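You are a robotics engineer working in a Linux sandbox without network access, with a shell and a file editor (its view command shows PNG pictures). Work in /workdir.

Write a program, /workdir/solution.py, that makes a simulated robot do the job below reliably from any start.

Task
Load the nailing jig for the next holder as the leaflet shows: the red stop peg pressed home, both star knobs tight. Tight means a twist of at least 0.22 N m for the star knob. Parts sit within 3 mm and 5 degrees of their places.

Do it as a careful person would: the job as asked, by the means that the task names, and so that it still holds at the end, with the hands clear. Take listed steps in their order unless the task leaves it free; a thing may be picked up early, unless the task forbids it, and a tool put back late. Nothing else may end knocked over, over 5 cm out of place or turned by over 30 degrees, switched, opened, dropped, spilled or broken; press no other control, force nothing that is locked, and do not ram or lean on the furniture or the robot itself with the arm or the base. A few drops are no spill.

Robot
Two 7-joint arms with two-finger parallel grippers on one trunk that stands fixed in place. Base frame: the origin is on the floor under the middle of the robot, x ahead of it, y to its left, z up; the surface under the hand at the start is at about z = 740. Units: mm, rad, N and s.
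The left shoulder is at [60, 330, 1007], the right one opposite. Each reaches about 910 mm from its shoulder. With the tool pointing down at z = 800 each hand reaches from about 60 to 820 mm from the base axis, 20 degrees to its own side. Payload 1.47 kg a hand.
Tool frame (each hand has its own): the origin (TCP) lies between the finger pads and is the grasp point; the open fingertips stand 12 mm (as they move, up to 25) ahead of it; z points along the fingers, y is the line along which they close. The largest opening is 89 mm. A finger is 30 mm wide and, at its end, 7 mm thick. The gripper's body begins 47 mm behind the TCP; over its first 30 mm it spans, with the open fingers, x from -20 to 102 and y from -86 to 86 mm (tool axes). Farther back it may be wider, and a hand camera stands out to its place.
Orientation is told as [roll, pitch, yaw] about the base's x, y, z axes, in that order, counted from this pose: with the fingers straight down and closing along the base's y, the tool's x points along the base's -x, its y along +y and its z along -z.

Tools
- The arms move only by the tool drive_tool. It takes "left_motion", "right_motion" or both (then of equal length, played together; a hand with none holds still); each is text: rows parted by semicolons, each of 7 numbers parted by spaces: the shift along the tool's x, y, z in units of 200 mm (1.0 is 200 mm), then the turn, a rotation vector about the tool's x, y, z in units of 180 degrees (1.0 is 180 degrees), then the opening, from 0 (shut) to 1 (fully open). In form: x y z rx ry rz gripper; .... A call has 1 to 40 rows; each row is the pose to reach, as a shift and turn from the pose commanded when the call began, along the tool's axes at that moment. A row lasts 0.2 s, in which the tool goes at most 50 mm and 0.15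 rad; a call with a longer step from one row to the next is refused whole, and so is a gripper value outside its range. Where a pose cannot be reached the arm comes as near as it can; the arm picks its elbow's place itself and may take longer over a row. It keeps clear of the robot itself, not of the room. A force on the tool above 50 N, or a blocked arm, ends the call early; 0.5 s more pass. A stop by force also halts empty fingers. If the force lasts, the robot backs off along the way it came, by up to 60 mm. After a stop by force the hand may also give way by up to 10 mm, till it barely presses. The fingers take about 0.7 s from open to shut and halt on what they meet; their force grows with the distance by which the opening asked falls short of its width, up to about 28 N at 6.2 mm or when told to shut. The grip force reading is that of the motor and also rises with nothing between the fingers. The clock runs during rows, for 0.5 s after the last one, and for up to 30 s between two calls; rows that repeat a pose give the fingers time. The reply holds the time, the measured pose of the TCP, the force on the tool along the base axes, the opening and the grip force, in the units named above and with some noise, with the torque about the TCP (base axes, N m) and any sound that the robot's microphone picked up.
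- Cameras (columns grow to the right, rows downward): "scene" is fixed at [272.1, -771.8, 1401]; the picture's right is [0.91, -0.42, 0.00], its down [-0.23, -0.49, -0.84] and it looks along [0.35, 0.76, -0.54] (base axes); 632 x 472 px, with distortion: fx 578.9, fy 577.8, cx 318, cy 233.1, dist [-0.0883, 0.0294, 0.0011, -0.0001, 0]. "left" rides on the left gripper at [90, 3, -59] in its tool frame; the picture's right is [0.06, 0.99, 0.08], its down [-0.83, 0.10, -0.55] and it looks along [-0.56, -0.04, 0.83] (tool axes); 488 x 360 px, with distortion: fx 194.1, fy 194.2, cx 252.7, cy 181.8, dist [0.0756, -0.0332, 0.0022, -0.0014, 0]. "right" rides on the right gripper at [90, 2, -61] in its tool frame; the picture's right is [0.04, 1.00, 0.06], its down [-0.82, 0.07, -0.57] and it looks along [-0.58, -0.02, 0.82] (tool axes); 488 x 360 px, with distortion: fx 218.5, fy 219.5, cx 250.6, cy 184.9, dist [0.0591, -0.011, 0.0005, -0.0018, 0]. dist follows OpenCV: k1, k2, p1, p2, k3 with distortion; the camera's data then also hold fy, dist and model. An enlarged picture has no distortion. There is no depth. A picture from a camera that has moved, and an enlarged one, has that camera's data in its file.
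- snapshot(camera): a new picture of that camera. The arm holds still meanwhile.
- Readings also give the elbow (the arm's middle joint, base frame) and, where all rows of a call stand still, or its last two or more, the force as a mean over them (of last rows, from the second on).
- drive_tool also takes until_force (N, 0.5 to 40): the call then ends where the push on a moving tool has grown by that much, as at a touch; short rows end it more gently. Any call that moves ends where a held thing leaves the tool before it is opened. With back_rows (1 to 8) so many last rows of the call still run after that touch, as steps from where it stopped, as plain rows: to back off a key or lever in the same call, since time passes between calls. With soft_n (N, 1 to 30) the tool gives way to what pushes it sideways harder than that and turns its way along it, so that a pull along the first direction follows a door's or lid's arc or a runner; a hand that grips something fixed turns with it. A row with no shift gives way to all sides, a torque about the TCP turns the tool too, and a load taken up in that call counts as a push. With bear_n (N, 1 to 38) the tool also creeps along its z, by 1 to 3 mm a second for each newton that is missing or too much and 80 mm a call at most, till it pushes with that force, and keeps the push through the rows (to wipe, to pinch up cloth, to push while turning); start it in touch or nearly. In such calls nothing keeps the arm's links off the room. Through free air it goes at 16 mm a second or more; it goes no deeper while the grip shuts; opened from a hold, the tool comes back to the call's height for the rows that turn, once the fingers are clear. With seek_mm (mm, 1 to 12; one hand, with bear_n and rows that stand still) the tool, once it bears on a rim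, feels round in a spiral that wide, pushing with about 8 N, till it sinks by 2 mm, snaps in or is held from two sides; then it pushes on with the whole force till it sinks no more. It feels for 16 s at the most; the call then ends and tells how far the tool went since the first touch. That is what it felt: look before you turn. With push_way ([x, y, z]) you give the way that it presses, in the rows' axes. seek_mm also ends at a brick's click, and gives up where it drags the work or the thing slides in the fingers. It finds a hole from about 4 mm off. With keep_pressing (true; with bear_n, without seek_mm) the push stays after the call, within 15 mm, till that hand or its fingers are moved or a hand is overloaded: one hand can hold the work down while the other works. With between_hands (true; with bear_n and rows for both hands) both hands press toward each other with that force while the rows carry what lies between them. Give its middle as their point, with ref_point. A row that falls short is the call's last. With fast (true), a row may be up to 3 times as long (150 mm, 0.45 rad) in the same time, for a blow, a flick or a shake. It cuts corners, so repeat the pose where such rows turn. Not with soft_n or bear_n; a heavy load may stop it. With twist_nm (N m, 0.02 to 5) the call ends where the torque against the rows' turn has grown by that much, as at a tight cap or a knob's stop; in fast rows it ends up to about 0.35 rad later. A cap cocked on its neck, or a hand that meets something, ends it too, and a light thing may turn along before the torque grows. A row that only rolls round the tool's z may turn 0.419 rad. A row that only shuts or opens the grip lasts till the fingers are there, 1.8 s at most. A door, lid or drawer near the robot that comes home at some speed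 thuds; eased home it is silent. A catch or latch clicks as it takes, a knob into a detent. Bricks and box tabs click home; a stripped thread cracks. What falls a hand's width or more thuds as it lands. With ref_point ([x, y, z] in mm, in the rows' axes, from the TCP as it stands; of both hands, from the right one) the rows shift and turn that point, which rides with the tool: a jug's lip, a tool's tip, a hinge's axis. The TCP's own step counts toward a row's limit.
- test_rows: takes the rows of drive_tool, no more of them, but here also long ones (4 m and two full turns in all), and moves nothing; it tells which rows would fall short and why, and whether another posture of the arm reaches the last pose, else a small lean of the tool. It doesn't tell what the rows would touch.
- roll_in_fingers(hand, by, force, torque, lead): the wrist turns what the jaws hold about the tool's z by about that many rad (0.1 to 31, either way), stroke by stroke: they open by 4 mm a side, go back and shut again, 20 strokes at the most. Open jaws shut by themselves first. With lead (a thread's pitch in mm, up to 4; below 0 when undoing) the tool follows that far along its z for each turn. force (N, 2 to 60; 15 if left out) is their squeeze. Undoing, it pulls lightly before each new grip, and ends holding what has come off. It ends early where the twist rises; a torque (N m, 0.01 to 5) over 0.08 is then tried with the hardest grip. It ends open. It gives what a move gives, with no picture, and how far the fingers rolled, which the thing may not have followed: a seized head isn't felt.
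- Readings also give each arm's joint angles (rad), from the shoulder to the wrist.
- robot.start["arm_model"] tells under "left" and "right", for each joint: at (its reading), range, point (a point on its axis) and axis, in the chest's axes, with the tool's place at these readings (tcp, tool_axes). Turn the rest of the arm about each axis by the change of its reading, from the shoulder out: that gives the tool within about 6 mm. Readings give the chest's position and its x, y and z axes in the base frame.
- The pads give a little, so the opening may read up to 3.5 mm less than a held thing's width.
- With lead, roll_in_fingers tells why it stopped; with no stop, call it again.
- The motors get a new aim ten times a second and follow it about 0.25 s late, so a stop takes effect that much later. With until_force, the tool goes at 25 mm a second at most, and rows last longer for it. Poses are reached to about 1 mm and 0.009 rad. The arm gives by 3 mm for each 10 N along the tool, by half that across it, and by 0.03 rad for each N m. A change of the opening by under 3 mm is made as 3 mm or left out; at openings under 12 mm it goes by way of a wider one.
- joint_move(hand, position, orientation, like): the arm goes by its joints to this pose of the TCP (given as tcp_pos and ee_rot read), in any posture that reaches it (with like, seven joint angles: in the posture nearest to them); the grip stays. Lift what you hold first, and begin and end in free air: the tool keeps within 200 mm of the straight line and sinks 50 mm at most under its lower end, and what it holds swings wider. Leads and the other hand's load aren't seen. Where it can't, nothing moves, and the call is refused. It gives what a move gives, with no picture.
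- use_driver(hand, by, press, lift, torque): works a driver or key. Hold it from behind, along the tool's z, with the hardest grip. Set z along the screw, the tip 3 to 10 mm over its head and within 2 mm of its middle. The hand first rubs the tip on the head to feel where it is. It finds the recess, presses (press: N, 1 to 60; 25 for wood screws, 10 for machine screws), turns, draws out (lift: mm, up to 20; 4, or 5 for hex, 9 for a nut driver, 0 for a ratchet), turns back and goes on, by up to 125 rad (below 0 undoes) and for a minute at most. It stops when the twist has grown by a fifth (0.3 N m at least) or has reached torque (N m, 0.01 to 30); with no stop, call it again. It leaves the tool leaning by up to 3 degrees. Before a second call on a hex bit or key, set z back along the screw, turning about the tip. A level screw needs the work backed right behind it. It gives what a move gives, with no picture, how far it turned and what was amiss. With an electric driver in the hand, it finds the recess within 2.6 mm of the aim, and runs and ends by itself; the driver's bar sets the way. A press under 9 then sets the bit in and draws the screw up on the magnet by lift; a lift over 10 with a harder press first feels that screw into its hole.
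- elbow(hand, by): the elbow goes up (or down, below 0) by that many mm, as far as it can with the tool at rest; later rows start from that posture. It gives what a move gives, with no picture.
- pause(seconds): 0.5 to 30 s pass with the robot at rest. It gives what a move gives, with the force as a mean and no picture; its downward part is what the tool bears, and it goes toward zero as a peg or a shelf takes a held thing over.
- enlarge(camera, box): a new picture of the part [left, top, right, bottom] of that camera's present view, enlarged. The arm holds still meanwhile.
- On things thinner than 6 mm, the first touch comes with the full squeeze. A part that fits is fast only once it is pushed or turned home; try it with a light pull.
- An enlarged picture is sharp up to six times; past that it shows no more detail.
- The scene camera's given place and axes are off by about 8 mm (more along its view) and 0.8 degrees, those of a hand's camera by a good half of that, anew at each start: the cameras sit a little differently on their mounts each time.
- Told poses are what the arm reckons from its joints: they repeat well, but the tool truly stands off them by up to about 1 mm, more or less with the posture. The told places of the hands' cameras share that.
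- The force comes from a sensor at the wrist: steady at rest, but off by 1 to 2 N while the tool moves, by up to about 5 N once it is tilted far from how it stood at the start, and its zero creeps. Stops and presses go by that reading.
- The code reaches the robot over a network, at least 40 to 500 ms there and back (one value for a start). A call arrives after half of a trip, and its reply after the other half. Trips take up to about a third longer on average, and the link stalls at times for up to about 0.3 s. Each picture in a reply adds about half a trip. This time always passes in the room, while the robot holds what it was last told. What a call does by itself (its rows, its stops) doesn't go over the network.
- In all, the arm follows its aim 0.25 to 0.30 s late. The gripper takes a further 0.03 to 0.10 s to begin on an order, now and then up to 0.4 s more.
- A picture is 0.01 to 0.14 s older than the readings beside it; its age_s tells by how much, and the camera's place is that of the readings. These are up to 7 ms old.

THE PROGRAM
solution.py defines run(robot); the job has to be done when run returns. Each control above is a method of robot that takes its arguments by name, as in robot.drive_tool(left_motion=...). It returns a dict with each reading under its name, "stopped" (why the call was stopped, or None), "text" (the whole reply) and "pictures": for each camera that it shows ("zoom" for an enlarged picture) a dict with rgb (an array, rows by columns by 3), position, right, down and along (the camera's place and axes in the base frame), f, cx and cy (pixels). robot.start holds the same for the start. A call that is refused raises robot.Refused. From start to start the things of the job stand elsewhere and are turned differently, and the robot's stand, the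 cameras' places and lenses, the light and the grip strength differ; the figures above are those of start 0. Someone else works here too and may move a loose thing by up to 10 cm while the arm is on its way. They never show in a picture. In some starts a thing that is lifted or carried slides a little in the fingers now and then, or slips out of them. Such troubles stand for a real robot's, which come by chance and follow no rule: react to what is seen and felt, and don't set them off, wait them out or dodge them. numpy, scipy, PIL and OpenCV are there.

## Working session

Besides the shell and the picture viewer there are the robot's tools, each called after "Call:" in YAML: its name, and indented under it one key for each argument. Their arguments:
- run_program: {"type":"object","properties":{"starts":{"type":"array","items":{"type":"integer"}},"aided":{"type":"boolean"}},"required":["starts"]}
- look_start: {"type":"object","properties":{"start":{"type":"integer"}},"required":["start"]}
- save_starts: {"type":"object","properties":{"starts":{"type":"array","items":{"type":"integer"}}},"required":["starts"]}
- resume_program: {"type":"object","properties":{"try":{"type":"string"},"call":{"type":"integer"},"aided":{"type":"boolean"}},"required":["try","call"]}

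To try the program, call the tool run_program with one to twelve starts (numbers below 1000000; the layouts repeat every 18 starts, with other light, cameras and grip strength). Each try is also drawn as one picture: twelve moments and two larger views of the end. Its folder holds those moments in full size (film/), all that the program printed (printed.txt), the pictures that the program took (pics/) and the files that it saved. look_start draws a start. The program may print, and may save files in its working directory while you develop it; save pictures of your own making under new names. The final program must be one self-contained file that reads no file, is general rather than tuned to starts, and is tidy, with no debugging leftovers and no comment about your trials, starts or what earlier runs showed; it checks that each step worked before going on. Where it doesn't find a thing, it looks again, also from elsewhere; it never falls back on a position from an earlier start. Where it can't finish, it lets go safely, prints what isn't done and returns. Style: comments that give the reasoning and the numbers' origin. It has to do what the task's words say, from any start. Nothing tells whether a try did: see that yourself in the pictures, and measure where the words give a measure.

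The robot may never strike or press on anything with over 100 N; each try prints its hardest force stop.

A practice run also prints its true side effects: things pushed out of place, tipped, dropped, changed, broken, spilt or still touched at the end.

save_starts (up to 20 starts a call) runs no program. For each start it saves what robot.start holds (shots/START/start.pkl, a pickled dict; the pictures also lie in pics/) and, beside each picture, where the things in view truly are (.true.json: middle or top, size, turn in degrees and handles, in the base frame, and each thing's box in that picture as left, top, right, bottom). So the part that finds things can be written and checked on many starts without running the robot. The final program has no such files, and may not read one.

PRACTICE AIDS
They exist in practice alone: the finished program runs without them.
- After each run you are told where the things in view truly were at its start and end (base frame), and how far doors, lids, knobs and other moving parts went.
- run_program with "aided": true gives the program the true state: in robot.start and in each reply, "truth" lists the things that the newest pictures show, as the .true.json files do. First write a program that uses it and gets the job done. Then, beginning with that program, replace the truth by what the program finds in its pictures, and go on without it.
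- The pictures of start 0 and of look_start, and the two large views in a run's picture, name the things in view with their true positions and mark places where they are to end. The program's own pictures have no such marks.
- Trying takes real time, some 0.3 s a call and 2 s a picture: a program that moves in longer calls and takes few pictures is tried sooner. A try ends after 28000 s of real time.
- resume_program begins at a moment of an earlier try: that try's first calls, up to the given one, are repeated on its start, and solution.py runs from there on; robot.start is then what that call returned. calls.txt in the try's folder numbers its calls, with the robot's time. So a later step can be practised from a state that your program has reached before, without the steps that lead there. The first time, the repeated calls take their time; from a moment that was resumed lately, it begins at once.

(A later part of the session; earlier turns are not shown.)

```bash
cd /workdir; ls; ls dev dev/src; cat dev/src/p1_geo.py dev/src/p2_shapes.py
```

```text
dev
pics
runs
shots
solution.py
start0
dev:
a.png
b.png
calib.py
e1.py
e2.py
e3.py
e4.py
e5.py
geo.py
ident.py
idfing.py
idfing2.py
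idjig.py
idjig2.py
idparts.py
idslat.py
jig0.pkl
jig1.pkl
jig2.pkl
kin.py
lib0.py
mont.py
off.py
sheet.py
sheet0.png
sheet1.png
sheet2.png
src
t.py
util.py

dev/src:
p1_geo.py
p2_shapes.py
p3_vision.py
p4_arm.py
import numpy as np
import cv2
from scipy.spatial.transform import Rotation

# --------------------------------------------------------------------------
# Poses: 4 x 4 matrices, mm and degrees
# --------------------------------------------------------------------------
EX, EY, EZ = np.eye(3)


def shift(x=0.0, y=0.0, z=0.0):
    T = np.eye(4)
    T[:3, 3] = x, y, z
    return T


def turn(axis, degrees):
    T = np.eye(4)
    T[:3, :3] = Rotation.from_rotvec(np.radians(degrees) * np.asarray(axis, float)).as_matrix()
    return T


def frame(x, y, z, origin):
    T = np.eye(4)
    T[:3] = np.c_[x, y, z, origin]
    return T


def inv(T):
    return frame(*T[:3, :3], -T[:3, :3].T @ T[:3, 3])


def apply(T, points):
    return np.asarray(points, float) @ T[:3, :3].T + T[:3, 3]


def unit(v):
    return v / np.maximum(np.linalg.norm(v, axis=-1, keepdims=True), 1e-12)


def step_of(six):
    """The pose of a shift (mm) and a rotation vector (rad)."""
    return frame(*Rotation.from_rotvec(six[3:6]).as_matrix().T, six[:3])


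def six_of(T):
    return np.r_[T[:3, 3], Rotation.from_matrix(T[:3, :3]).as_rotvec()]


def yaw_of(T):
    return np.degrees(np.arctan2(T[1, 0], T[0, 0]))


def wrap(degrees):
    return (degrees + 180.0) % 360.0 - 180.0


def angle(a, b):
    return np.degrees(np.arccos(np.clip(unit(a) @ unit(b), -1.0, 1.0)))


# --------------------------------------------------------------------------
# Shapes: the edges that a camera may see, and the faces that may hide them
# --------------------------------------------------------------------------
class Shape:
    def __init__(self):
        self.edges = []       # start, end and the normals of the two faces that meet there
        self.smooth = []      # the edges of a rounded surface show only as its outline
        self.faces = []       # triangles
        self.cache = {}

    def loft(self, rings, place=np.eye(4), smooth=(), round_rings=(), caps=True):
        """A solid through rings of equally many points, each anticlockwise seen from the next.

        smooth is True or lists the corners that are rounded off; round_rings does so for rings.
        """
        rings = apply(place, rings)
        count = rings.shape[1]
        after = np.roll(rings, -1, axis=1)
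        sides = unit(np.cross(after[1:] - rings[:-1], rings[1:] - after[:-1]))
        ends = unit(np.cross(rings, after).sum(1))
        normals = np.concatenate([[np.tile(-ends[0], (count, 1))], sides,
                                  [np.tile(ends[-1], (count, 1))]])
        for k in range(len(rings)):
            self.edges += list(np.stack([rings[k], after[k], normals[k], normals[k + 1]], 1))
            self.smooth += [k in round_rings] * count
        for k in range(len(rings) - 1):
            self.edges += list(np.stack([rings[k], rings[k + 1], sides[k],
                                         np.roll(sides[k], 1, axis=0)], 1))
            self.smooth += [smooth is True or i in smooth for i in range(count)]
        # A third of a round thing's facets is enough to tell what it hides.
        rings = rings[:, ::3] if smooth is True else rings
        after = np.roll(rings, -1, axis=1)
        for k in range(len(rings) - 1):
            self.faces += list(np.stack([rings[k], after[k], after[k + 1]], 1))
            self.faces += list(np.stack([rings[k], after[k + 1], rings[k + 1]], 1))
        if caps:
            for a, b in ((after[0], rings[0]), (rings[-1], after[-1])):
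                self.faces += list(np.stack([np.tile(a.mean(0), (len(a), 1)), a, b], 1))
        return self

    def prism(self, outline, low, high, place=np.eye(4), **style):
        return self.loft([level(outline, low), level(outline, high)], place, **style)

    def lathe(self, profile, place=np.eye(4), **style):
        """A turned solid from (radius, height) pairs."""
        return self.loft([level(circle(r), z) for r, z in profile], place, smooth=True, **style)

    def mark(self, outline, place):
        """An outline on a flat face: the mouth of a hole, the head of a screw."""
        ring = apply(place, level(outline, 0.0))
        normal = np.tile(place[:3, 2], (len(ring), 1))
        self.edges += list(np.stack([ring, np.roll(ring, -1, axis=0), normal, normal], 1))
        self.smooth += [False] * len(ring)
        return self

    def samples(self, spacing):
        """Points along the edges, evenly spaced: (edge, point, direction)."""
        if spacing not in self.cache:
            edges = np.array(self.edges)
            span = edges[:, 1] - edges[:, 0]
            length = np.linalg.norm(span, axis=1)
            ends = np.cumsum(length)
            at = np.arange(spacing / 2, ends[-1], spacing)
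            index = np.searchsorted(ends, at)
            share = 1 - (ends[index] - at) / length[index]
            self.cache[spacing] = dict(
                index=index, share=share, point=edges[index, 0] + share[:, None] * span[index],
                along=unit(span[index]), normals=edges[index, 2:],
                smooth=np.array(self.smooth)[index])
        return self.cache[spacing]

    def corners(self):
        """Those of the box around the shape."""
        ends = np.array(self.edges)[:, 0]
        return np.stack(np.meshgrid(*np.c_[ends.min(0), ends.max(0)]), -1).reshape(-1, 3)

    def triangles(self):
        if "faces" not in self.cache:
            self.cache["faces"] = np.array(self.faces)
        return self.cache["faces"]


def level(outline, z):
    return np.c_[np.asarray(outline, float), np.full(len(outline), z)]


def circle(radius, count=36):
    a = np.arange(count) * 2 * np.pi / count
    return radius * np.c_[np.cos(a), np.sin(a)]


def oblong(x, y):
    return np.array([(-x, -y), (x, -y), (x, y), (-x, y)], float)


def mirrored(half):
    """The outline whose half at y < 0 is given, in the order of rising x."""
    half = np.asarray(half, float)
    return np.r_[half, half[::-1] * (1, -1)]


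# --------------------------------------------------------------------------
# The things. Sizes are measured from enlarged pictures; all things share one scale, which is
# found anew on the jig. Tapered parts have x toward the narrow end, and z up.
# --------------------------------------------------------------------------
UPRIGHT = frame(EX, EZ, -EY, [0, 0, 0])    # stands an outline up in the x-z plane
ACROSS = frame(EY, EZ, EX, [0, 0, 0])      # stands it up in the y-z plane
TAPER = 4.72                               # of the jig, core, face slat and guide, each side
PLATE_THICK = 18.3
STUD_X, STUD_TOP = 72.6, 96.2
PEG_HOLE = (0.0, -62.8)
SLAT_THICK = 7.26
SIDE_TOP = 73.35                           # the side slats' level edge, over the plate
SIDE_TAPER, SIDE_HALF, FACE_HALF = 3.6, 27.99, 41.89
CORE_BODY, CORE_TOP, CORE_HANDLE = 40.3, 59.0, 21.6
GUIDE_THICK, GUIDE_TOP, GUIDE_HANDLE = 6.0, 28.0, 18.0
KNOB_TOP = 17.1
PEG_TOP, PEG_HEAD, PEG_TIP = 84.1, 39.4, 13.0     # from its shoulder, which rests on the hole's rim
BLOCK_TOP = 21.8
SLOT_PITCH, SLOT_FLOOR = 45.47, 8.0


def side_frame(side):
    """Along the core's flank, on the far (+1) or the near (-1) side of the jig."""
    return shift(0, side * 33.75, 0) @ turn(EZ, -side * TAPER)


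def jig_shape():
    """Origin: the middle of the plate's top; y runs toward the two pins."""
    shape = Shape().prism(oblong(125.87, 85.81), -PLATE_THICK, 0)
    for x, y in oblong(111.05, 70.71):
        shape.mark(circle(3.09), shift(x, y, 0.3))
    shape.mark(circle(6.09), shift(*PEG_HOLE, 0))
    ramp = [(-75.73, 0), (78.23, 0), (78.23, 27.21), (-75.73, 7.82)]
    stop = [(-89.15, 0), (-75.67, 0), (-75.67, 17.94), (-78.02, 23.15), (-89.15, 23.15)]
    fence = np.array([(8.62, 0), (18.56, 0), (18.56, 38.34), (10.82, 38.34), (8.62, 34.2)])
    core_stop = np.array([(61.14, 0), (66.72, 0), (66.72, 9.07), (63.0, 9.07), (61.14, 5.87)])
    for s in (-1, 1):
        shape.prism(ramp, *sorted([0, -s * 8.75]), side_frame(s) @ UPRIGHT)
        shape.prism(stop, *sorted([s * 0.77, -s * 9.41]), side_frame(s) @ UPRIGHT)
        shape.prism((fence * (s, 1))[::s], -62.9, 62.16, side_frame(s) @ ACROSS)
        shape.prism((core_stop * (s, 1))[::s], -14.17, 14.17, UPRIGHT)
        shape.lathe([(3.85, 0), (3.85, STUD_TOP - 1.9), (3.02, STUD_TOP)], shift(s * STUD_X))
    for along in (-46.58, 44.5):
        shape.lathe([(3.98, 35.3), (3.98, 83.7), (1.5, 89.0)],
                    side_frame(1) @ shift(along, 12.94), round_rings=(0, 1))
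    return shape


def tapered(length, width, degrees=TAPER):
    rise = np.tan(np.radians(degrees)) * length
    return mirrored([(-length, -width - rise), (length, -width + rise)])


def add_handle(shape, length, width, low, high, radius):
    """A bar with rounded corners and top edges."""
    def ring(inset, z):
        arc = np.radians([0, 30, 60, 90])
        return level(np.concatenate([
            corner + (radius - inset) * np.c_[np.cos(arc + a), np.sin(arc + a)]
            for corner, a in zip(oblong(length - radius, width - radius),
                                 np.radians([180, 270, 0, 90]))]), z)
    rings = [ring(0, low)] + [ring(radius * i, high - radius * d) for i, d in
                              ((0, 1), (0.134, 0.5), (0.5, 0.134), (0.95, 0))]
    return shape.loft(rings, smooth=range(16), round_rings=(1, 2, 4))


def core_shape():
    rings = [level(tapered(60.52 - inset, 33.43 - inset), z)
             for inset, z in ((1.9, 0), (0, 3.5), (0, CORE_BODY - 4.1), (2.0, CORE_BODY))]
    return add_handle(Shape().loft(rings), 40.42, CORE_HANDLE / 2, CORE_BODY, CORE_TOP, 2.4)


def guide_shape():
    shape = Shape().prism(tapered(86.75, 41.5), 0, GUIDE_THICK)
    for s in (-1, 1):
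        shape.mark(circle(4.62), shift(s * STUD_X, 0, GUIDE_THICK))
        for t in (-1, 1):
            shape.mark(circle(2.93), shift(s * 50.43, t * (37.59 - s * 4.15), GUIDE_THICK + 0.2))
    return add_handle(shape, 24.0, GUIDE_HANDLE / 2, GUIDE_THICK, GUIDE_TOP, 3.0)


def slat_shape(length, width, degrees, ears, notch_x, notch_y):
    """A tapered board with a notch in each end; origin in its middle, z through its thickness."""
    (_, wide), (_, narrow) = tapered(length, width, degrees)[:2]
    outline = mirrored([(notch_x[0], -notch_y[0]), (-length, wide + ears[0]), (-length, wide),
                        (length, narrow), (length, narrow + ears[1]), (notch_x[1], -notch_y[1])])
    return Shape().prism(outline, -SLAT_THICK / 2, SLAT_THICK / 2)


def knob_shape():
    """Six lobes, one of them along x."""
    def star(inset, z):
        radius = 17.2 + 1.83 * np.cos(np.arange(72) * np.pi / 6) - inset
        return level(radius[:, None] * circle(1.0, 72), z)
    shape = Shape().loft([star(0, 5.6), star(0, KNOB_TOP - 1.2), star(0.8, KNOB_TOP)], smooth=True)
    return shape.mark(circle(4.36), shift(0, 0, KNOB_TOP)).lathe([(9.0, 0), (9.0, 5.6)])


def peg_shape():
    profile = [(9.06, 0), (9.06, 42.7), (PEG_HEAD / 2, 58.75), (PEG_HEAD / 2, 80.9), (17.3, PEG_TOP)]
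    return Shape().lathe(profile, round_rings=(2,)).lathe([(6.0, -PEG_TIP), (6.0, 0)])


def rack_shape():
    shape = Shape().prism(oblong(93.1, 65.69), 0, 23.6)
    for slot in (-1, 0, 1):
        shape.mark(oblong(83.04, 4.73), shift(0, slot * SLOT_PITCH, 23.6))
    return shape


def tip_ahead(opening):
    """How far the fingertips stand ahead of the TCP: each swings on a 55 mm link."""
    return 12.0 + np.sqrt(55.0 ** 2 - (opening / 2 - 8.935) ** 2) - 42.04


def finger_shape(opening):
    """Pad, plate and rib of both fingers, in the tool frame."""
    def blade(width, end, radius):
        arc = np.radians([0, 30, 60, 90])
        corner = np.c_[width - radius * (1 - np.cos(arc)), end - radius * (1 - np.sin(arc))]
        return np.r_[[(-width, -44), (width, -44)], corner, corner[::-1] * (-1, 1)]
    shape = Shape()
    for half_turn in (0, 180):
        place = turn(EZ, half_turn) @ shift(0, -opening / 2, tip_ahead(opening)) @ UPRIGHT
        for outline, inner, outer in ((blade(14.57, -1.09, 2.7), 0, 1.97),
                                      (blade(15.89, 0, 3.6), 1.97, 6.88),
                                      (blade(7.93, -8.4, 4.75), 6.88, 10.76)):
            shape.prism(outline, inner, outer, place, smooth=range(2, 10))
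    return shape


def hand_shape(opening):
    """Roughly all that lies behind the fingers; it only serves to hide things."""
    root, half = tip_ahead(opening) - 38.0, opening / 2
    shape = Shape()
    for half_turn in (0, 180):
        knuckle = [(half, root), (half + 16, root), (half + 38, root - 24), (60, -80), (0, -80)]
        shape.prism(knuckle[::-1], -18, 18, turn(EZ, half_turn) @ ACROSS)
    return shape.prism(oblong(40, 56), -250, -76)


SHAPES = {
    "jig": jig_shape(), "core": core_shape(), "guide": guide_shape(), "knob": knob_shape(),
    "peg": peg_shape(), "rack": rack_shape(),
    "block": Shape().prism(oblong(26.25, 26.25), 0, BLOCK_TOP),
    "side": slat_shape(76.69, SIDE_HALF, SIDE_TAPER, (3.5, 3.3), (-65.8, 65.8), (17.59, 10.29)),
    "face": slat_shape(79.65, FACE_HALF, TAPER, (5.5, 5.2), (-66.56, 65.91), (27.0, 16.2)),
}
```

```bash
cd /workdir; cat dev/src/p3_vision.py dev/src/p4_arm.py
```

```text
# --------------------------------------------------------------------------
# Seeing. Colours change from start to start, so things are known by their edges alone.
# --------------------------------------------------------------------------
class Body:
    """A shape at a pose: in the base frame, or in the tool frame of the arm that carries it."""

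    def __init__(self, shape, pose, scale=1.0, arm=None):
        self.shape, self.pose, self.scale, self.arm = shape, pose, scale, arm

    def matrix(self, view):
        """From the shape's own coordinates to those of the view's camera."""
        if self.arm is view.arm:
            T = inv(view.arm.mount @ view.arm.fix) @ self.pose
        else:
            T = inv(view.camera) @ (view.tools[self.arm] @ self.pose if self.arm else self.pose)
        return T @ np.diag([self.scale] * 3 + [1.0])


class Outlook:
    """What a hand's camera has before it, with the hands as they stand now."""

    def __init__(self, arm, arms):
        self.arm, self.told = arm, arm.tool @ arm.mount
        self.tools = {other: other.tool for other in arms}
        self.slack = np.eye(4)             # how far the arm truly stood off its told pose
        self.f, self.centre = arm.lens["f"], np.array([arm.lens["cx"], arm.lens["cy"]])
        self.size = np.array(arm.lens["rgb"].shape[1::-1])
        self.fingers = Body(finger_shape(arm.opening), np.eye(4), arm=arm)
        self.screens = [Body(hand_shape(other.opening), np.eye(4), arm=other) for other in arms]
        self.screens += [Body(finger_shape(other.opening), np.eye(4), arm=other)
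                         for other in arms if other is not arm]

    @property
    def camera(self):
        return self.told @ self.slack @ self.arm.fix

    def project(self, q):
        return self.centre + self.f * q[..., :2] / np.maximum(q[..., 2:], 1.0)

    def visible(self, body, others, spacing):
        """The body's edge points that show: in its own frame, the camera's, and the picture's."""
        samples, T = body.shape.samples(spacing), body.matrix(self)
        q = apply(T, samples["point"])
        at = self.project(q)
        along = samples["along"] @ T[:3, :3].T
        along = along[:, :2] - q[:, :2] / np.maximum(q[:, 2:], 1.0) * along[:, 2:]
        shown = np.flatnonzero(
            faces_us(samples, q @ T[:3, :3]) & (q[:, 2] > 20) & (np.linalg.norm(along, axis=1) > 0.25)
            & np.all((at > 4) & (at < self.size - 5), axis=1))
        cover = dict.fromkeys([body, self.fingers, *others, *self.screens])
        faces = np.concatenate([apply(b.matrix(self), b.shape.triangles()) for b in cover])
        shown = shown[~hidden(q[shown], faces)]
        return samples["point"][shown], q[shown], at[shown], unit(along[shown])


class View(Outlook):
    """An enlarged picture; those have no distortion."""

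    def __init__(self, arm, arms, picture):
        super().__init__(arm, arms)
        self.told = camera_pose(picture)
        self.f, self.centre = picture["f"], np.array([picture["cx"], picture["cy"]])
        self.rgb = np.asarray(picture["rgb"])
        self.size = np.array(self.rgb.shape[1::-1])
        # The square root evens out contrast and grain between bright and dark parts.
        self.image = cv2.GaussianBlur(np.sqrt(255.0 * (self.rgb.astype(np.float32) + 4)), (0, 0), 0.8)
        self.grain = float(np.median(np.linalg.norm(self.image[2:] - self.image[:-2], axis=2))) / 2

    def without(self, bodies):
        """The image with these bodies and the hands blanked out."""
        mask = np.zeros(self.image.shape[:2], np.uint8)
        for body in (*bodies, self.fingers, *self.screens):
            faces = apply(body.matrix(self), body.shape.triangles())
            for face in self.project(faces[faces[..., 2].min(1) > 10]):
                cv2.fillConvexPoly(mask, np.round(face).astype(np.int32), 1)
        return np.where(mask[..., None], np.float32(np.nan), self.image)

    def edges_near(self, at, along, reach):
        """Colour steps across each edge point, within reach px: their offsets and strengths 0..1."""
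        normal = np.c_[-along[:, 1], along[:, 0]]
        offsets = np.arange(-reach - 2.0, reach + 2.5)
        profile = 0.0
        for aside in (-2, 0, 2):
            grid = ((at + aside * along)[:, None] + offsets[:, None] * normal[:, None]).astype(np.float32)
            profile += cv2.remap(self.image, grid, None, cv2.INTER_CUBIC, borderMode=cv2.BORDER_REPLICATE)
        slope = np.linalg.norm(profile[:, 2:] - profile[:, :-2], axis=2) / 6
        before, peak, after = slope[:, :-2], slope[:, 1:-1], slope[:, 2:]
        strength = np.clip((peak - 1.2 * self.grain) / (4 * self.grain + 4), 0, 1)
        strength *= (peak > before) & (peak >= after)
        place = offsets[2:-2] + 0.5 * (before - after) / np.minimum(before - 2 * peak + after, -1e-6)
        return normal, place, strength


def faces_us(samples, rays):
    """An edge shows if one of its faces does; on a rounded surface, if just one does."""
    front = np.einsum("nkj,nj->nk", samples["normals"], rays) < 0
    return np.where(samples["smooth"], front[:, 0] != front[:, 1], front.any(1))


def hidden(points, faces):
    """Which points (camera frame) lie more than 0.8 mm behind one of the triangles."""
    normal = np.cross(faces[:, 1] - faces[:, 0], faces[:, 2] - faces[:, 0])
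    faces = faces[(normal * faces[:, 0]).sum(1) < -1e-3]
    if not len(faces) or not len(points):
        return np.zeros(len(points), bool)
    solve = np.linalg.inv(faces.transpose(0, 2, 1)).astype(np.float32)
    a, b, c = (points.astype(np.float32) @ solve[:, i].T for i in range(3))
    behind = a + b + c > 1 + 0.8 / np.linalg.norm(points, axis=1, keepdims=True)
    return ((a >= 0) & (b >= 0) & (c >= 0) & behind).any(1)


def spread(mm, degrees):
    """How uncertain a pose is, along and about its own axes."""
    return np.r_[np.ones(3) * mm, np.radians(np.ones(3) * degrees)]


def fit(views, free, others=(), reaches=(3, 2, 1.2, 0.8), calibrate=False, spacing=1.5):
    """Move the free bodies {body: spread} until their edges lie on those of the pictures.

    Others only hide them. Reaches tell, round by round, how many mm away an edge is looked for.
    The first view's told pose counts as true. With calibrate, the first body's scale and the
    camera's place on the hand are fitted too, helped by the fingers, whose place is known.
    """
    bodies = list(free)
    stands = {}
    for view in views:
        stands.setdefault((view.arm, *np.round(view.told[:3, 3] / 8)), []).append(view)
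    stands = list(stands.values())
    # Told poses are good to about 0.5 mm; the camera's mount to 5 mm (more along its view)
    # and 0.5 degrees.
    prior = np.concatenate([free[body] for body in bodies]
                           + [spread(0.5, 0.08) if k else spread(1e-4, 1e-5) for k in range(len(stands))]
                           + [np.r_[spread([5, 5, 10], 0.5), 0.05] * (1.0 if calibrate else 1e-5)])
    total = np.zeros(len(prior))
    for reach in reaches:
        rows, places, strengths = [], [], []
        for k, stand in enumerate(stands):
            for view in stand:
                for i, body in enumerate(bodies + [view.fingers] * calibrate):
                    own, q, at, along = view.visible(body, [*bodies, *others], spacing)
                    if len(q) < 4:
                        continue
                    mm = np.median(q[:, 2]) / view.f
                    normal, place, strength = view.edges_near(at, along, int(max(3, reach / mm + 1)))
                    # How far an edge moves across itself, in mm, when its point moves.
                    pull = np.c_[normal, -(normal * q[:, :2]).sum(1) / q[:, 2]] * view.f * mm / q[:, 2:]
                    by_camera = -np.c_[pull, np.cross(q, pull)]
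                    J = np.zeros((len(q), len(prior)))
                    J[:, -7:-1] = by_camera
                    if body.arm is not view.arm:
                        J[:, 6 * (len(bodies) + k):][:, :6] = by_camera
                    if i < len(bodies):
                        pull = pull @ body.matrix(view)[:3, :3]
                        J[:, 6 * i:][:, :6] = np.c_[pull / body.scale, np.cross(own, pull)]
                        J[:, -1] = (pull * own).sum(1) * (i == 0)
                    best = np.argsort(-strength * np.exp(-0.5 * (place * mm / reach) ** 2), axis=1)[:, :3]
                    rows.append(J)
                    places.append(np.take_along_axis(place, best, 1) * mm)
                    strengths.append(np.take_along_axis(strength, best, 1))
        if not rows:
            return
        J, places, strengths = (np.concatenate(v) for v in (rows, places, strengths))
        step, every = np.zeros(len(prior)), np.arange(len(J))
        for width in np.geomspace(reach / 2, reach / 5, 6):
            # Each point takes its likeliest edge; far ones count less as the width shrinks.
            misses = places - (J @ step)[:, None]
            weights = strengths / (1 + (misses / width) ** 2) ** 2
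            pick = weights.argmax(1)
            weight = weights[every, pick] * spacing / (15 * width ** 2)   # 15 mm of edge err alike
            step += np.linalg.solve((J.T * weight) @ J + np.diag(prior ** -2.0),
                                    J.T @ (weight * misses[every, pick]) - (total + step) / prior ** 2)
        total += step
        for i, body in enumerate(bodies):
            body.pose = body.pose @ step_of(step[6 * i:])
        for k, stand in enumerate(stands):
            for view in stand:
                view.slack = view.slack @ step_of(step[6 * (len(bodies) + k):])
        if calibrate:
            views[0].arm.fix = views[0].arm.fix @ step_of(step[-7:])
            for body in bodies[:1]:
                body.scale *= 1 + step[-1]


def support(views, body, others=(), spacing=1.5):
    """How well the pictures bear a body out, 0..1: the edge strength found on its edges, less
    what is found beside them, as on any grained surface."""
    found, count = 0.0, 0
    for view in views:
        _, q, at, along = view.visible(body, others, spacing)
        if len(q):
            near = np.maximum(0.35 * view.f / q[:, 2:], 0.8)
            _, place, strength = view.edges_near(at, along, int(4 * near.max() + 1))
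            on = (strength * (np.abs(place) < near)).max(1)
            beside = (strength * (np.abs(np.abs(place) - 3.5 * near) < near / 2)).max(1)
            found, count = found + np.sum(on - 0.5 * beside), count + len(q)
    return found / (count + 20.0 / spacing)      # a mere 20 mm of edge prove little


def edge_field(image):
    """Per pixel a complex number: twice the direction of the colour step, its strength 0..1."""
    gx, gy = (np.nan_to_num(cv2.Sobel(image, -1, *d) / 8) for d in ((1, 0), (0, 1)))
    double = ((gx * gx - gy * gy).sum(2) + 2j * (gx * gy).sum(2)).astype(np.complex64)
    size = np.sqrt(np.abs(double))
    return double / (size * (size + 3.0) + 1e-6)


def agreement(field, heading):
    """Strength times cos^8 of the angle to an edge of this heading (rad), less its mean."""
    size = np.abs(field) + 1e-6
    cosine = (field * np.exp(-2j * np.asarray(heading)).astype(np.complex64)).real / size
    return size * ((0.5 - 0.5 * cosine) ** 4 - 0.27)


def grid(ranges, cell):
    """All shifts along x, y, z within +- ranges, about cell mm apart."""
    axes = [np.linspace(-r, r, 2 * int(round(r / c)) + 1) for r, c in zip(ranges, np.ones(3) * cell)]
    poses = np.tile(np.eye(4), (np.prod([len(a) for a in axes]), 1, 1))
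    poses[:, :3, 3] = np.stack(np.meshgrid(*axes), -1).reshape(-1, 3)
    return poses


def scan(views, body, moves, others=(), cell=1.5, count=4):
    """The best few of many poses body.pose @ move, by the edges that they meet."""
    scores = np.zeros(len(moves))
    for view in views:
        own, q, _, along = view.visible(body, others, 2.0)
        if len(q) < 4:
            continue
        thin = slice(None, None, len(q) // 150 + 1)
        shrink = min(1.0, np.median(q[:, 2]) / view.f / (0.7 * cell))
        field = edge_field(cv2.resize(view.image, None, fx=shrink, fy=shrink, interpolation=cv2.INTER_AREA))
        T = body.matrix(view) @ np.diag([1 / body.scale] * 3 + [1.0]) @ moves
        q = (own[thin] * body.scale) @ T[:, :3, :3].transpose(0, 2, 1) + T[:, None, :3, 3]
        at = np.floor((view.project(q) + 0.5) * shrink).astype(int)
        inside = np.all((at >= 0) & (at < field.shape[::-1]), axis=2)
        met = field[at[..., 1] * inside, at[..., 0] * inside] * inside
        scores += agreement(met, np.arctan2(along[thin, 1], along[thin, 0])).sum(1) * thin.step
    corners = body.shape.corners() @ moves[:, :3, :3].transpose(0, 2, 1) + moves[:, None, :3, 3]
    found = []
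    for _ in range(count):
        best = scores.argmax()
        found.append(body.pose @ moves[best])
        scores[np.abs(corners - corners[best]).max((1, 2)) < 1.7 * cell] = -np.inf
    return found


def choose(views, body, poses, uncertain, others=(), reaches=(2.5, 1.5, 1.0, 0.7)):
    """Fit the body from each of these poses and keep the one borne out best; gives its support."""
    results = []
    for pose in poses:
        body.pose = pose
        for view in views:
            view.slack = np.eye(4)
        fit(views, {body: uncertain}, others, reaches)
        results.append((support(views, body, others), body.pose, [view.slack for view in views]))
    best, body.pose, slacks = max(results, key=lambda result: result[0])
    for view, slack in zip(views, slacks):
        view.slack = slack
    return best


def search(view, body, yaws, low, high, count, known=()):
    """The best count places for a body that lies as it does, anywhere between two corners (x, y).

    The edges that it shows from above are slid over top views of the picture, one top view for
    each height, and score where they meet edges of the same direction.
    """
    cell, bins = 2.0, 12
    rest = body.pose @ np.diag([body.scale] * 3 + [1.0])
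    rest[:2, 3] = 0.0
    samples = body.shape.samples(2.0)
    points, along = apply(rest, samples["point"]), unit(samples["along"] @ rest[:3, :3].T)
    eye = np.array([0.0, 0.0, rest[2, 3] + 400.0])
    shown = np.flatnonzero(faces_us(samples, (points - eye) @ rest[:3, :3]) & (np.abs(along[:, 2]) < 0.3))
    shown = shown[~hidden(points[shown] - eye, apply(rest, body.shape.triangles()) - eye)]
    shown = shown[::len(shown) // 200 + 1]
    points, along = points[shown], along[shown]
    rim = int(np.linalg.norm(points[:, :2], axis=1).max() / cell) + 2
    nx, ny = ((np.asarray(high) - low) / cell).astype(int) + 1
    spots = np.array([points[:, :2] @ turn(EZ, yaw)[:2, :2].T for yaw in yaws]) / cell
    spots = np.round(spots).astype(int) + rim
    headings = np.degrees(np.arctan2(along[:, 1], along[:, 0])) + np.asarray(yaws)[:, None]
    headings = np.round(headings * bins / 180).astype(int) % bins
    heights = np.round(points[:, 2] / 3)
    lens = np.array([[view.f, 0, view.centre[0]], [0, view.f, view.centre[1]], [0, 0, 1]])
    image = view.without(known)
    # Short edges count as much as long ones, or any long straight line would score well.
    lengthwise = np.abs(along[:, 0]) > np.abs(along[:, 1])
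    weights = np.where(lengthwise, 0.5 / max(lengthwise.sum(), 1), 0.5 / max((~lengthwise).sum(), 1))
    scores = np.zeros((len(yaws), ny, nx), np.float32)
    for height in np.unique(heights):
        layer = np.flatnonzero(heights == height)
        corner = np.r_[np.asarray(low) - rim * cell, points[layer, 2].mean(), 1.0]
        warp = lens @ (inv(view.camera) @ np.c_[[cell, 0, 0, 0], [0, cell, 0, 0], corner])[:3]
        top = cv2.warpPerspective(image, warp, (nx + 2 * rim, ny + 2 * rim), borderValue=[np.nan] * 3,
                                  flags=cv2.INTER_LINEAR | cv2.WARP_INVERSE_MAP)
        field = edge_field(top)
        answers = [agreement(field, np.pi * k / bins) for k in range(bins)]
        for score, spot, heading in zip(scores, spots[:, layer], headings[:, layer]):
            for (x, y), k, weight in zip(spot, heading, weights[layer]):
                cv2.scaleAdd(answers[k][y:y + ny, x:x + nx], weight, score, score)
    found = []
    for _ in range(count):
        k, y, x = np.unravel_index(scores.argmax(), scores.shape)
        pose = turn(EZ, yaws[k]) @ body.pose
        pose[:2, 3] = np.asarray(low) + cell * np.array([x, y])
        found.append((scores[k, y, x], pose))
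        alike = np.abs(wrap(np.asarray(yaws) - yaws[k])) < 40
        scores[alike, max(y - 5, 0):y + 6, max(x - 5, 0):x + 6] = -np.inf
    return found


# --------------------------------------------------------------------------
# The arms
# --------------------------------------------------------------------------
DOWN = np.diag([-1.0, 1.0, -1.0, 1.0])     # the tool at roll = pitch = yaw = 0
WIDEST = 88.8                              # what the opening reads when fully open


def pointing_down(x, y, z, yaw):
    return shift(x, y, z) @ turn(EZ, yaw) @ DOWN


def camera_pose(picture):
    axes = Rotation.from_matrix(np.c_[picture["right"], picture["down"], picture["along"]])
    return frame(*axes.as_matrix().T, picture["position"])


class Arm:
    """One arm, its gripper and its camera; readings is shared and always the newest."""

    def __init__(self, robot, readings, side):
        self.robot, self.readings, self.side = robot, readings, side
        self.sign = 1 if side == "left" else -1
        self.model = readings["arm_model"][side]
        self.chest = frame(*np.array(readings["chest axes"]), readings["chest position"])
        self.shoulder = apply(self.chest, self.model["point"][0])
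        self.asked = WIDEST
        self.fix = np.eye(4)               # the true camera in the frame of the told one
        self.lens = self.call("snapshot", camera=side)["pictures"][side]
        self.mount = inv(self.tool) @ camera_pose(self.lens)

    def call(self, name, **arguments):
        reply = getattr(self.robot, name)(**arguments)
        self.readings.update(reply)
        return reply

    def read(self, name):
        return np.array(self.readings[self.side + "_" + name], float)

    @property
    def tool(self):
        rotation = Rotation.from_euler("xyz", self.read("ee_rot")).as_matrix()
        return frame(*rotation.T, self.read("tcp_pos")) @ DOWN

    @property
    def opening(self):
        return float(self.read("opening"))

    def chain(self, joints):
        """The tool's pose and a point and the direction of each joint's axis."""
        T, points, axes = self.chest, [], []
        for q, at, point, axis in zip(joints, *(self.model[k] for k in ("at", "point", "axis"))):
            point, axis = np.array(point), unit(np.array(axis))
            points.append(apply(T, point))
            axes.append(T[:3, :3] @ axis)
            T = T @ shift(*point) @ turn(axis, np.degrees(q - at)) @ shift(*-point)
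        return T @ frame(*self.model["tool_axes"], self.model["tcp"]), np.array(points), np.array(axes)

    def posture(self, goal):
        """The plain posture at this pose, or None: joint 3 at zero, so that the elbow stays over
        the line from shoulder to wrist. Left to itself the elbow drifts out toward the wall."""
        hub = apply(goal, [0.0, 0.0, -250.0]) - self.shoulder
        bearing = np.arctan2(hub[1], hub[0])
        # Start from the tool pointing down, and lean it over to the goal in a few steps.
        lean = np.cross(-EZ, goal[:3, 2])
        lean = unit(lean) * np.radians(angle(-EZ, goal[:3, 2]))
        upright = step_of(np.r_[0, 0, 0, -lean]) @ goal
        roll = wrap(self.sign * (yaw_of(upright @ DOWN) - np.degrees(bearing)) - 180.0)
        joints = np.array([-self.sign * bearing, 0.3, 0.0, 1.5, 0.0, 1.3, np.radians(roll)])
        for share in np.minimum(np.arange(40) / 12.0, 1.0):
            aim = step_of(np.r_[0, 0, 0, lean * share]) @ upright
            aim[:3, 3] = self.shoulder + hub + 250.0 * aim[:3, 2]
            tool, points, axes = self.chain(joints)
            error = np.r_[(aim - tool)[:3, 3] / 300.0, six_of(aim @ inv(tool))[3:]]
            if share == 1.0 and np.linalg.norm(error) < 1e-3:
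                joints[6] = np.radians(wrap(np.degrees(joints[6])))
                low, high = np.array(self.model["range"]).T
                return joints if np.all((joints > low + 0.1) & (joints < high - 0.1)) else None
            J = np.r_[np.cross(axes, tool[:3, 3] - points).T / 300.0, axes.T]
            J[:, 2] = 0.0
            step = J.T @ np.linalg.solve(J @ J.T + 1e-4 * np.eye(6), error)
            joints += step * min(1.0, 0.3 / np.abs(step).max())
        return None

    def rows(self, poses, opening=None):
        """Rows for drive_tool. They count from the measured pose: the commanded one is not told,
        and changes unseen when a call stops or falls short."""
        back = inv(self.tool)
        grip = np.clip((self.asked if opening is None else opening) / WIDEST, 0.0, 1.0)
        steps = [six_of(back @ pose) / np.repeat([200.0, np.pi], 3) for pose in poses]
        return ";".join(" ".join("%.5f" % v for v in (*step, grip)) for step in steps)

    def drive(self, poses, **stops):
        return self.call("drive_tool", **{self.side + "_motion": self.rows(poses)}, **stops)

    def line(self, goal, speed, start=None):
        """A straight path that starts and ends gently, at most speed mm a row."""
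        start = self.tool if start is None else start
        six = six_of(inv(start) @ goal)
        # The sine profile's longest step is pi / 2 of the mean; a row may turn by 0.15 rad.
        count = np.pi / 2 * max(np.linalg.norm(six[:3]) / speed, np.linalg.norm(six[3:]) / 0.14)
        count = int(np.clip(np.ceil(count), 1, 40))
        shares = 0.5 - 0.5 * np.cos(np.arange(1, count + 1) * np.pi / count)
        return [start @ step_of(six * share) for share in shares]

    def go(self, goal, speed=40.0, **stops):
        """Go straight to a goal nearby; False if something stopped the arm."""
        return not self.drive(self.line(goal, speed), **stops)["stopped"]

    def swing(self, goal):
        """Go by the joints, through free air, into the plain posture at the goal."""
        angles = Rotation.from_matrix((goal @ DOWN)[:3, :3]).as_euler("xyz")
        self.call("joint_move", hand=self.side, position=goal[:3, 3].tolist(),
                  orientation=angles.tolist(), like=self.posture(goal).tolist())

    def miss(self, goal):
        error = six_of(inv(self.tool) @ goal)
        return np.linalg.norm(error[:3]), np.degrees(np.linalg.norm(error[3:]))

    def open_to(self, opening):
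        self.asked = min(opening, WIDEST)
        self.drive([self.tool] * 2)

    def enlarge(self, points, margin):
        """An enlarged picture that shows these points and margin mm around them."""
        lens, size = self.lens, np.array(self.lens["rgb"].shape[1::-1])
        q = apply(inv(self.tool @ self.mount @ self.fix), points).reshape(-1, 3)
        depth = np.maximum(q[:, 2:], 20.0)
        at = np.array([lens["cx"], lens["cy"]]) + lens["f"] * q[:, :2] / depth
        low = np.clip((at - lens["f"] * margin / depth).min(0), 0, size)
        high = np.clip((at + lens["f"] * margin / depth).max(0), 0, size)
        half = size / 2 * np.clip(((high - low) / size).max(), 1 / 6, 1.0)   # sharp up to 6 times
        middle = np.clip((low + high) / 2, half, size - half)
        box = [int(round(v)) for v in (*(middle - half), *(middle + half))]
        return self.call("enlarge", camera=self.side, box=box)["pictures"]["zoom"]
```

```bash
cd /workdir; cat dev/off.py dev/calib.py dev/util.py; ls start0/pics; cat start0/pics/000_scene.true.json 2>/dev/null | head -100
```

```text
# offline helpers: rebuild Views from saved shots
import pickle,time,json,sys
exec(''.join(open('/workdir/dev/src/'+f).read() for f in('p1_geo.py','p2_shapes.py','p3_vision.py','p4_arm.py')))
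from util import mont
np.set_printoptions(precision=2,suppress=True,linewidth=170)
class FA:
    def __init__(s,side): s.side=side; s.fix=np.eye(4); s.mount=None
def load(path):
    S=pickle.load(open(path,'rb')); arms={h:FA(h) for h in('left','right')}; out=[]
    for d in S:
        for h,a in arms.items(): a.tool=d['tools'][h]; a.opening=d['openings'][h]
        a=arms[d['hand']]
        if a.mount is None: a.mount=inv(a.tool)@camera_pose(d); a.lens=d
        v=View(a,list(arms.values()),d); v.tag=d['tag']; out.append(v)
    return arms,out
def draw(v,bodies,sc=1,others=()):
    im=cv2.resize((255*(v.rgb/255)**.8).astype(np.uint8),None,fx=sc,fy=sc,interpolation=cv2.INTER_CUBIC)
    for b in bodies:
        _,q,uv,t=v.visible(b,[*bodies,*others],2.)
        for p in (uv+.5)*sc-.5: cv2.circle(im,(int(p[0]*16),int(p[1]*16)),8,(0,255,255),-1,cv2.LINE_AA,4)
    return im
def truth(i):
    T={}
    for c in ('scene','left','right'):
        for t in json.load(open(f'/workdir/shots/{i}/pics/000_{c}.true.json'))['things']: T[(t['name'],)+tuple(t['centre'])]=t
    return list(T.values())
from off import *
import itertools
def cal(V,a):
    own=[v for v in V if v.arm is a and v.tag=='own']
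    fing=own[0].fingers
    for v in own: v.fingers=fing
    a.fix=np.eye(4)
    poses=scan(own,fing,a.mount@grid((15,15,24),(1,1,3))@inv(a.mount),cell=1.2)
    sc=choose(own,fing,poses,spread(3,.5))
    a.fix=inv(a.mount)@inv(fing.pose)@a.mount; fing.pose=np.eye(4); f0=six_of(a.fix); tr=[(sc,)]
    sv=[v for v in V if v.arm is a and v.tag=='survey'][0]
    best=[]
    for sc in (.93,.97,1.01):
        jig=Body(SHAPES['jig'],shift(0,0,758),sc)
        best+=[(s,sc,p) for s,p in search(sv,jig,np.arange(-110,-69,2.),(560,-160),(760,120),2)]
    best.sort(key=lambda b:-b[0]); s,sc,p=best[0]
    jig=Body(SHAPES['jig'],p,sc)
    vs=[v for v in V if v.arm is a and v.tag=='jig']
    views=[sv]+own; log=[]
    fit(views,{jig:spread(10,[.2,.2,2])},reaches=(6,4,3,2),calibrate=True,spacing=2.5)
    for v in vs:
        views.insert(0,v)
        fit(views,{jig:spread(10,[.2,.2,2])},reaches=(6,4,2.5,1.5,.8),calibrate=True,spacing=2.5)
        log.append(jig.pose[2,3])
    return jig,tr,f0,views,log
if __name__=='__main__':
  for i in range(13):
    arms,V=load(f'../runs/00{6 if i==1 else 7}_start{i}/shots.pkl')
    tz=[t for t in truth(i) if 'guide' in t['name']][0]['foot_top_z'][0]
    for h,a in arms.items():
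        t0=time.time()
        jig,tr,f0,views,log=cal(V,a)
        f=six_of(a.fix)
        print(i,h[0],sum(t[0]>tr[0][0]-.1 for t in tr),f0[:3],'->',jig.pose[:3,3],'%.2f'%yaw_of(jig.pose),jig.pose[:2,2]*57.3,'%.4f'%jig.scale,'th %.1f'%((jig.pose[2,3]-tz)/jig.scale),'fix',f[:3],np.degrees(f[3:]),np.array([support([v],jig if v.tag!='own' else v.fingers) for v in views]),'%.1f'%(time.time()-t0))
import pickle,numpy as np,cv2
from PIL import Image
def mont(ims,nc,out,flip=True,labels=None):
    h=max(i.shape[0] for i in ims);w=max(i.shape[1] for i in ims)
    W=np.zeros((h*((len(ims)+nc-1)//nc),w*nc,3),np.uint8)
    for k,i in enumerate(ims):
        i=np.ascontiguousarray(i[::-1,::-1] if flip else i).copy()
        if labels is not None: cv2.putText(i,str(labels[k]),(4,16),0,0.55,(255,255,0),1,cv2.LINE_AA)
        W[k//nc*h:k//nc*h+i.shape[0],k%nc*w:k%nc*w+i.shape[1]]=i
    Image.fromarray(W).save(out,quality=92)
def proj(s,P):
    C=np.c_[s['right'],s['down'],s['along']]; q=(np.asarray(P)-s['position'])@C
    x,y=q[...,0]/q[...,2],q[...,1]/q[...,2]
    if 'dist' in s:
        k1,k2,p1,p2,k3=s['dist']; r=x*x+y*y; k=1+k1*r+k2*r*r
        x,y=x*k+2*p1*x*y+p2*(r+2*x*x),y*k+p1*(r+2*y*y)+2*p2*x*y
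    return np.stack([s['cx']+s['f']*x,s['cy']+s.get('fy',s['f'])*y],-1)
def ortho(s,O,U,V,ur,vr,res,grid=10):
    u=np.arange(ur[0],ur[1],res);v=np.arange(vr[1],vr[0],-res)
    P=np.array(O)+u[None,:,None]*np.array(U)+v[:,None,None]*np.array(V)
    m=proj(s,P).astype(np.float32)
    im=cv2.remap(s['rgb'],m[...,0],m[...,1],cv2.INTER_CUBIC)
    if grid:
        o=im.copy()
        for a in range(int(np.ceil(ur[0]/grid))*grid,int(ur[1]),grid):
            x=int(round((a-ur[0])/res)); cv2.line(o,(x,0),(x,im.shape[0]),(0,255,255) if a%(5*grid) else (255,255,255),1)
        for a in range(int(np.ceil(vr[0]/grid))*grid,int(vr[1]),grid):
            y=int(round((vr[1]-a)/res)); cv2.line(o,(0,y),(im.shape[1],y),(0,255,255) if a%(5*grid) else (255,255,255),1)
        im=cv2.addWeighted(im,.8,o,.2,0)
        for a in range(int(np.ceil(ur[0]/grid/2))*grid*2,int(ur[1]),grid*2): cv2.putText(im,str(a),(int((a-ur[0])/res)-8,im.shape[0]-4),0,.38,(255,255,0),1,cv2.LINE_AA)
        for a in range(int(np.ceil(vr[0]/grid/2))*grid*2,int(vr[1]),grid*2): cv2.putText(im,str(a),(0,int((vr[1]-a)/res)+4),0,.38,(255,255,0),1,cv2.LINE_AA)
    return im
000_left.json
000_left.png
000_right.json
000_right.png
000_scene.json
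000_scene.png
```

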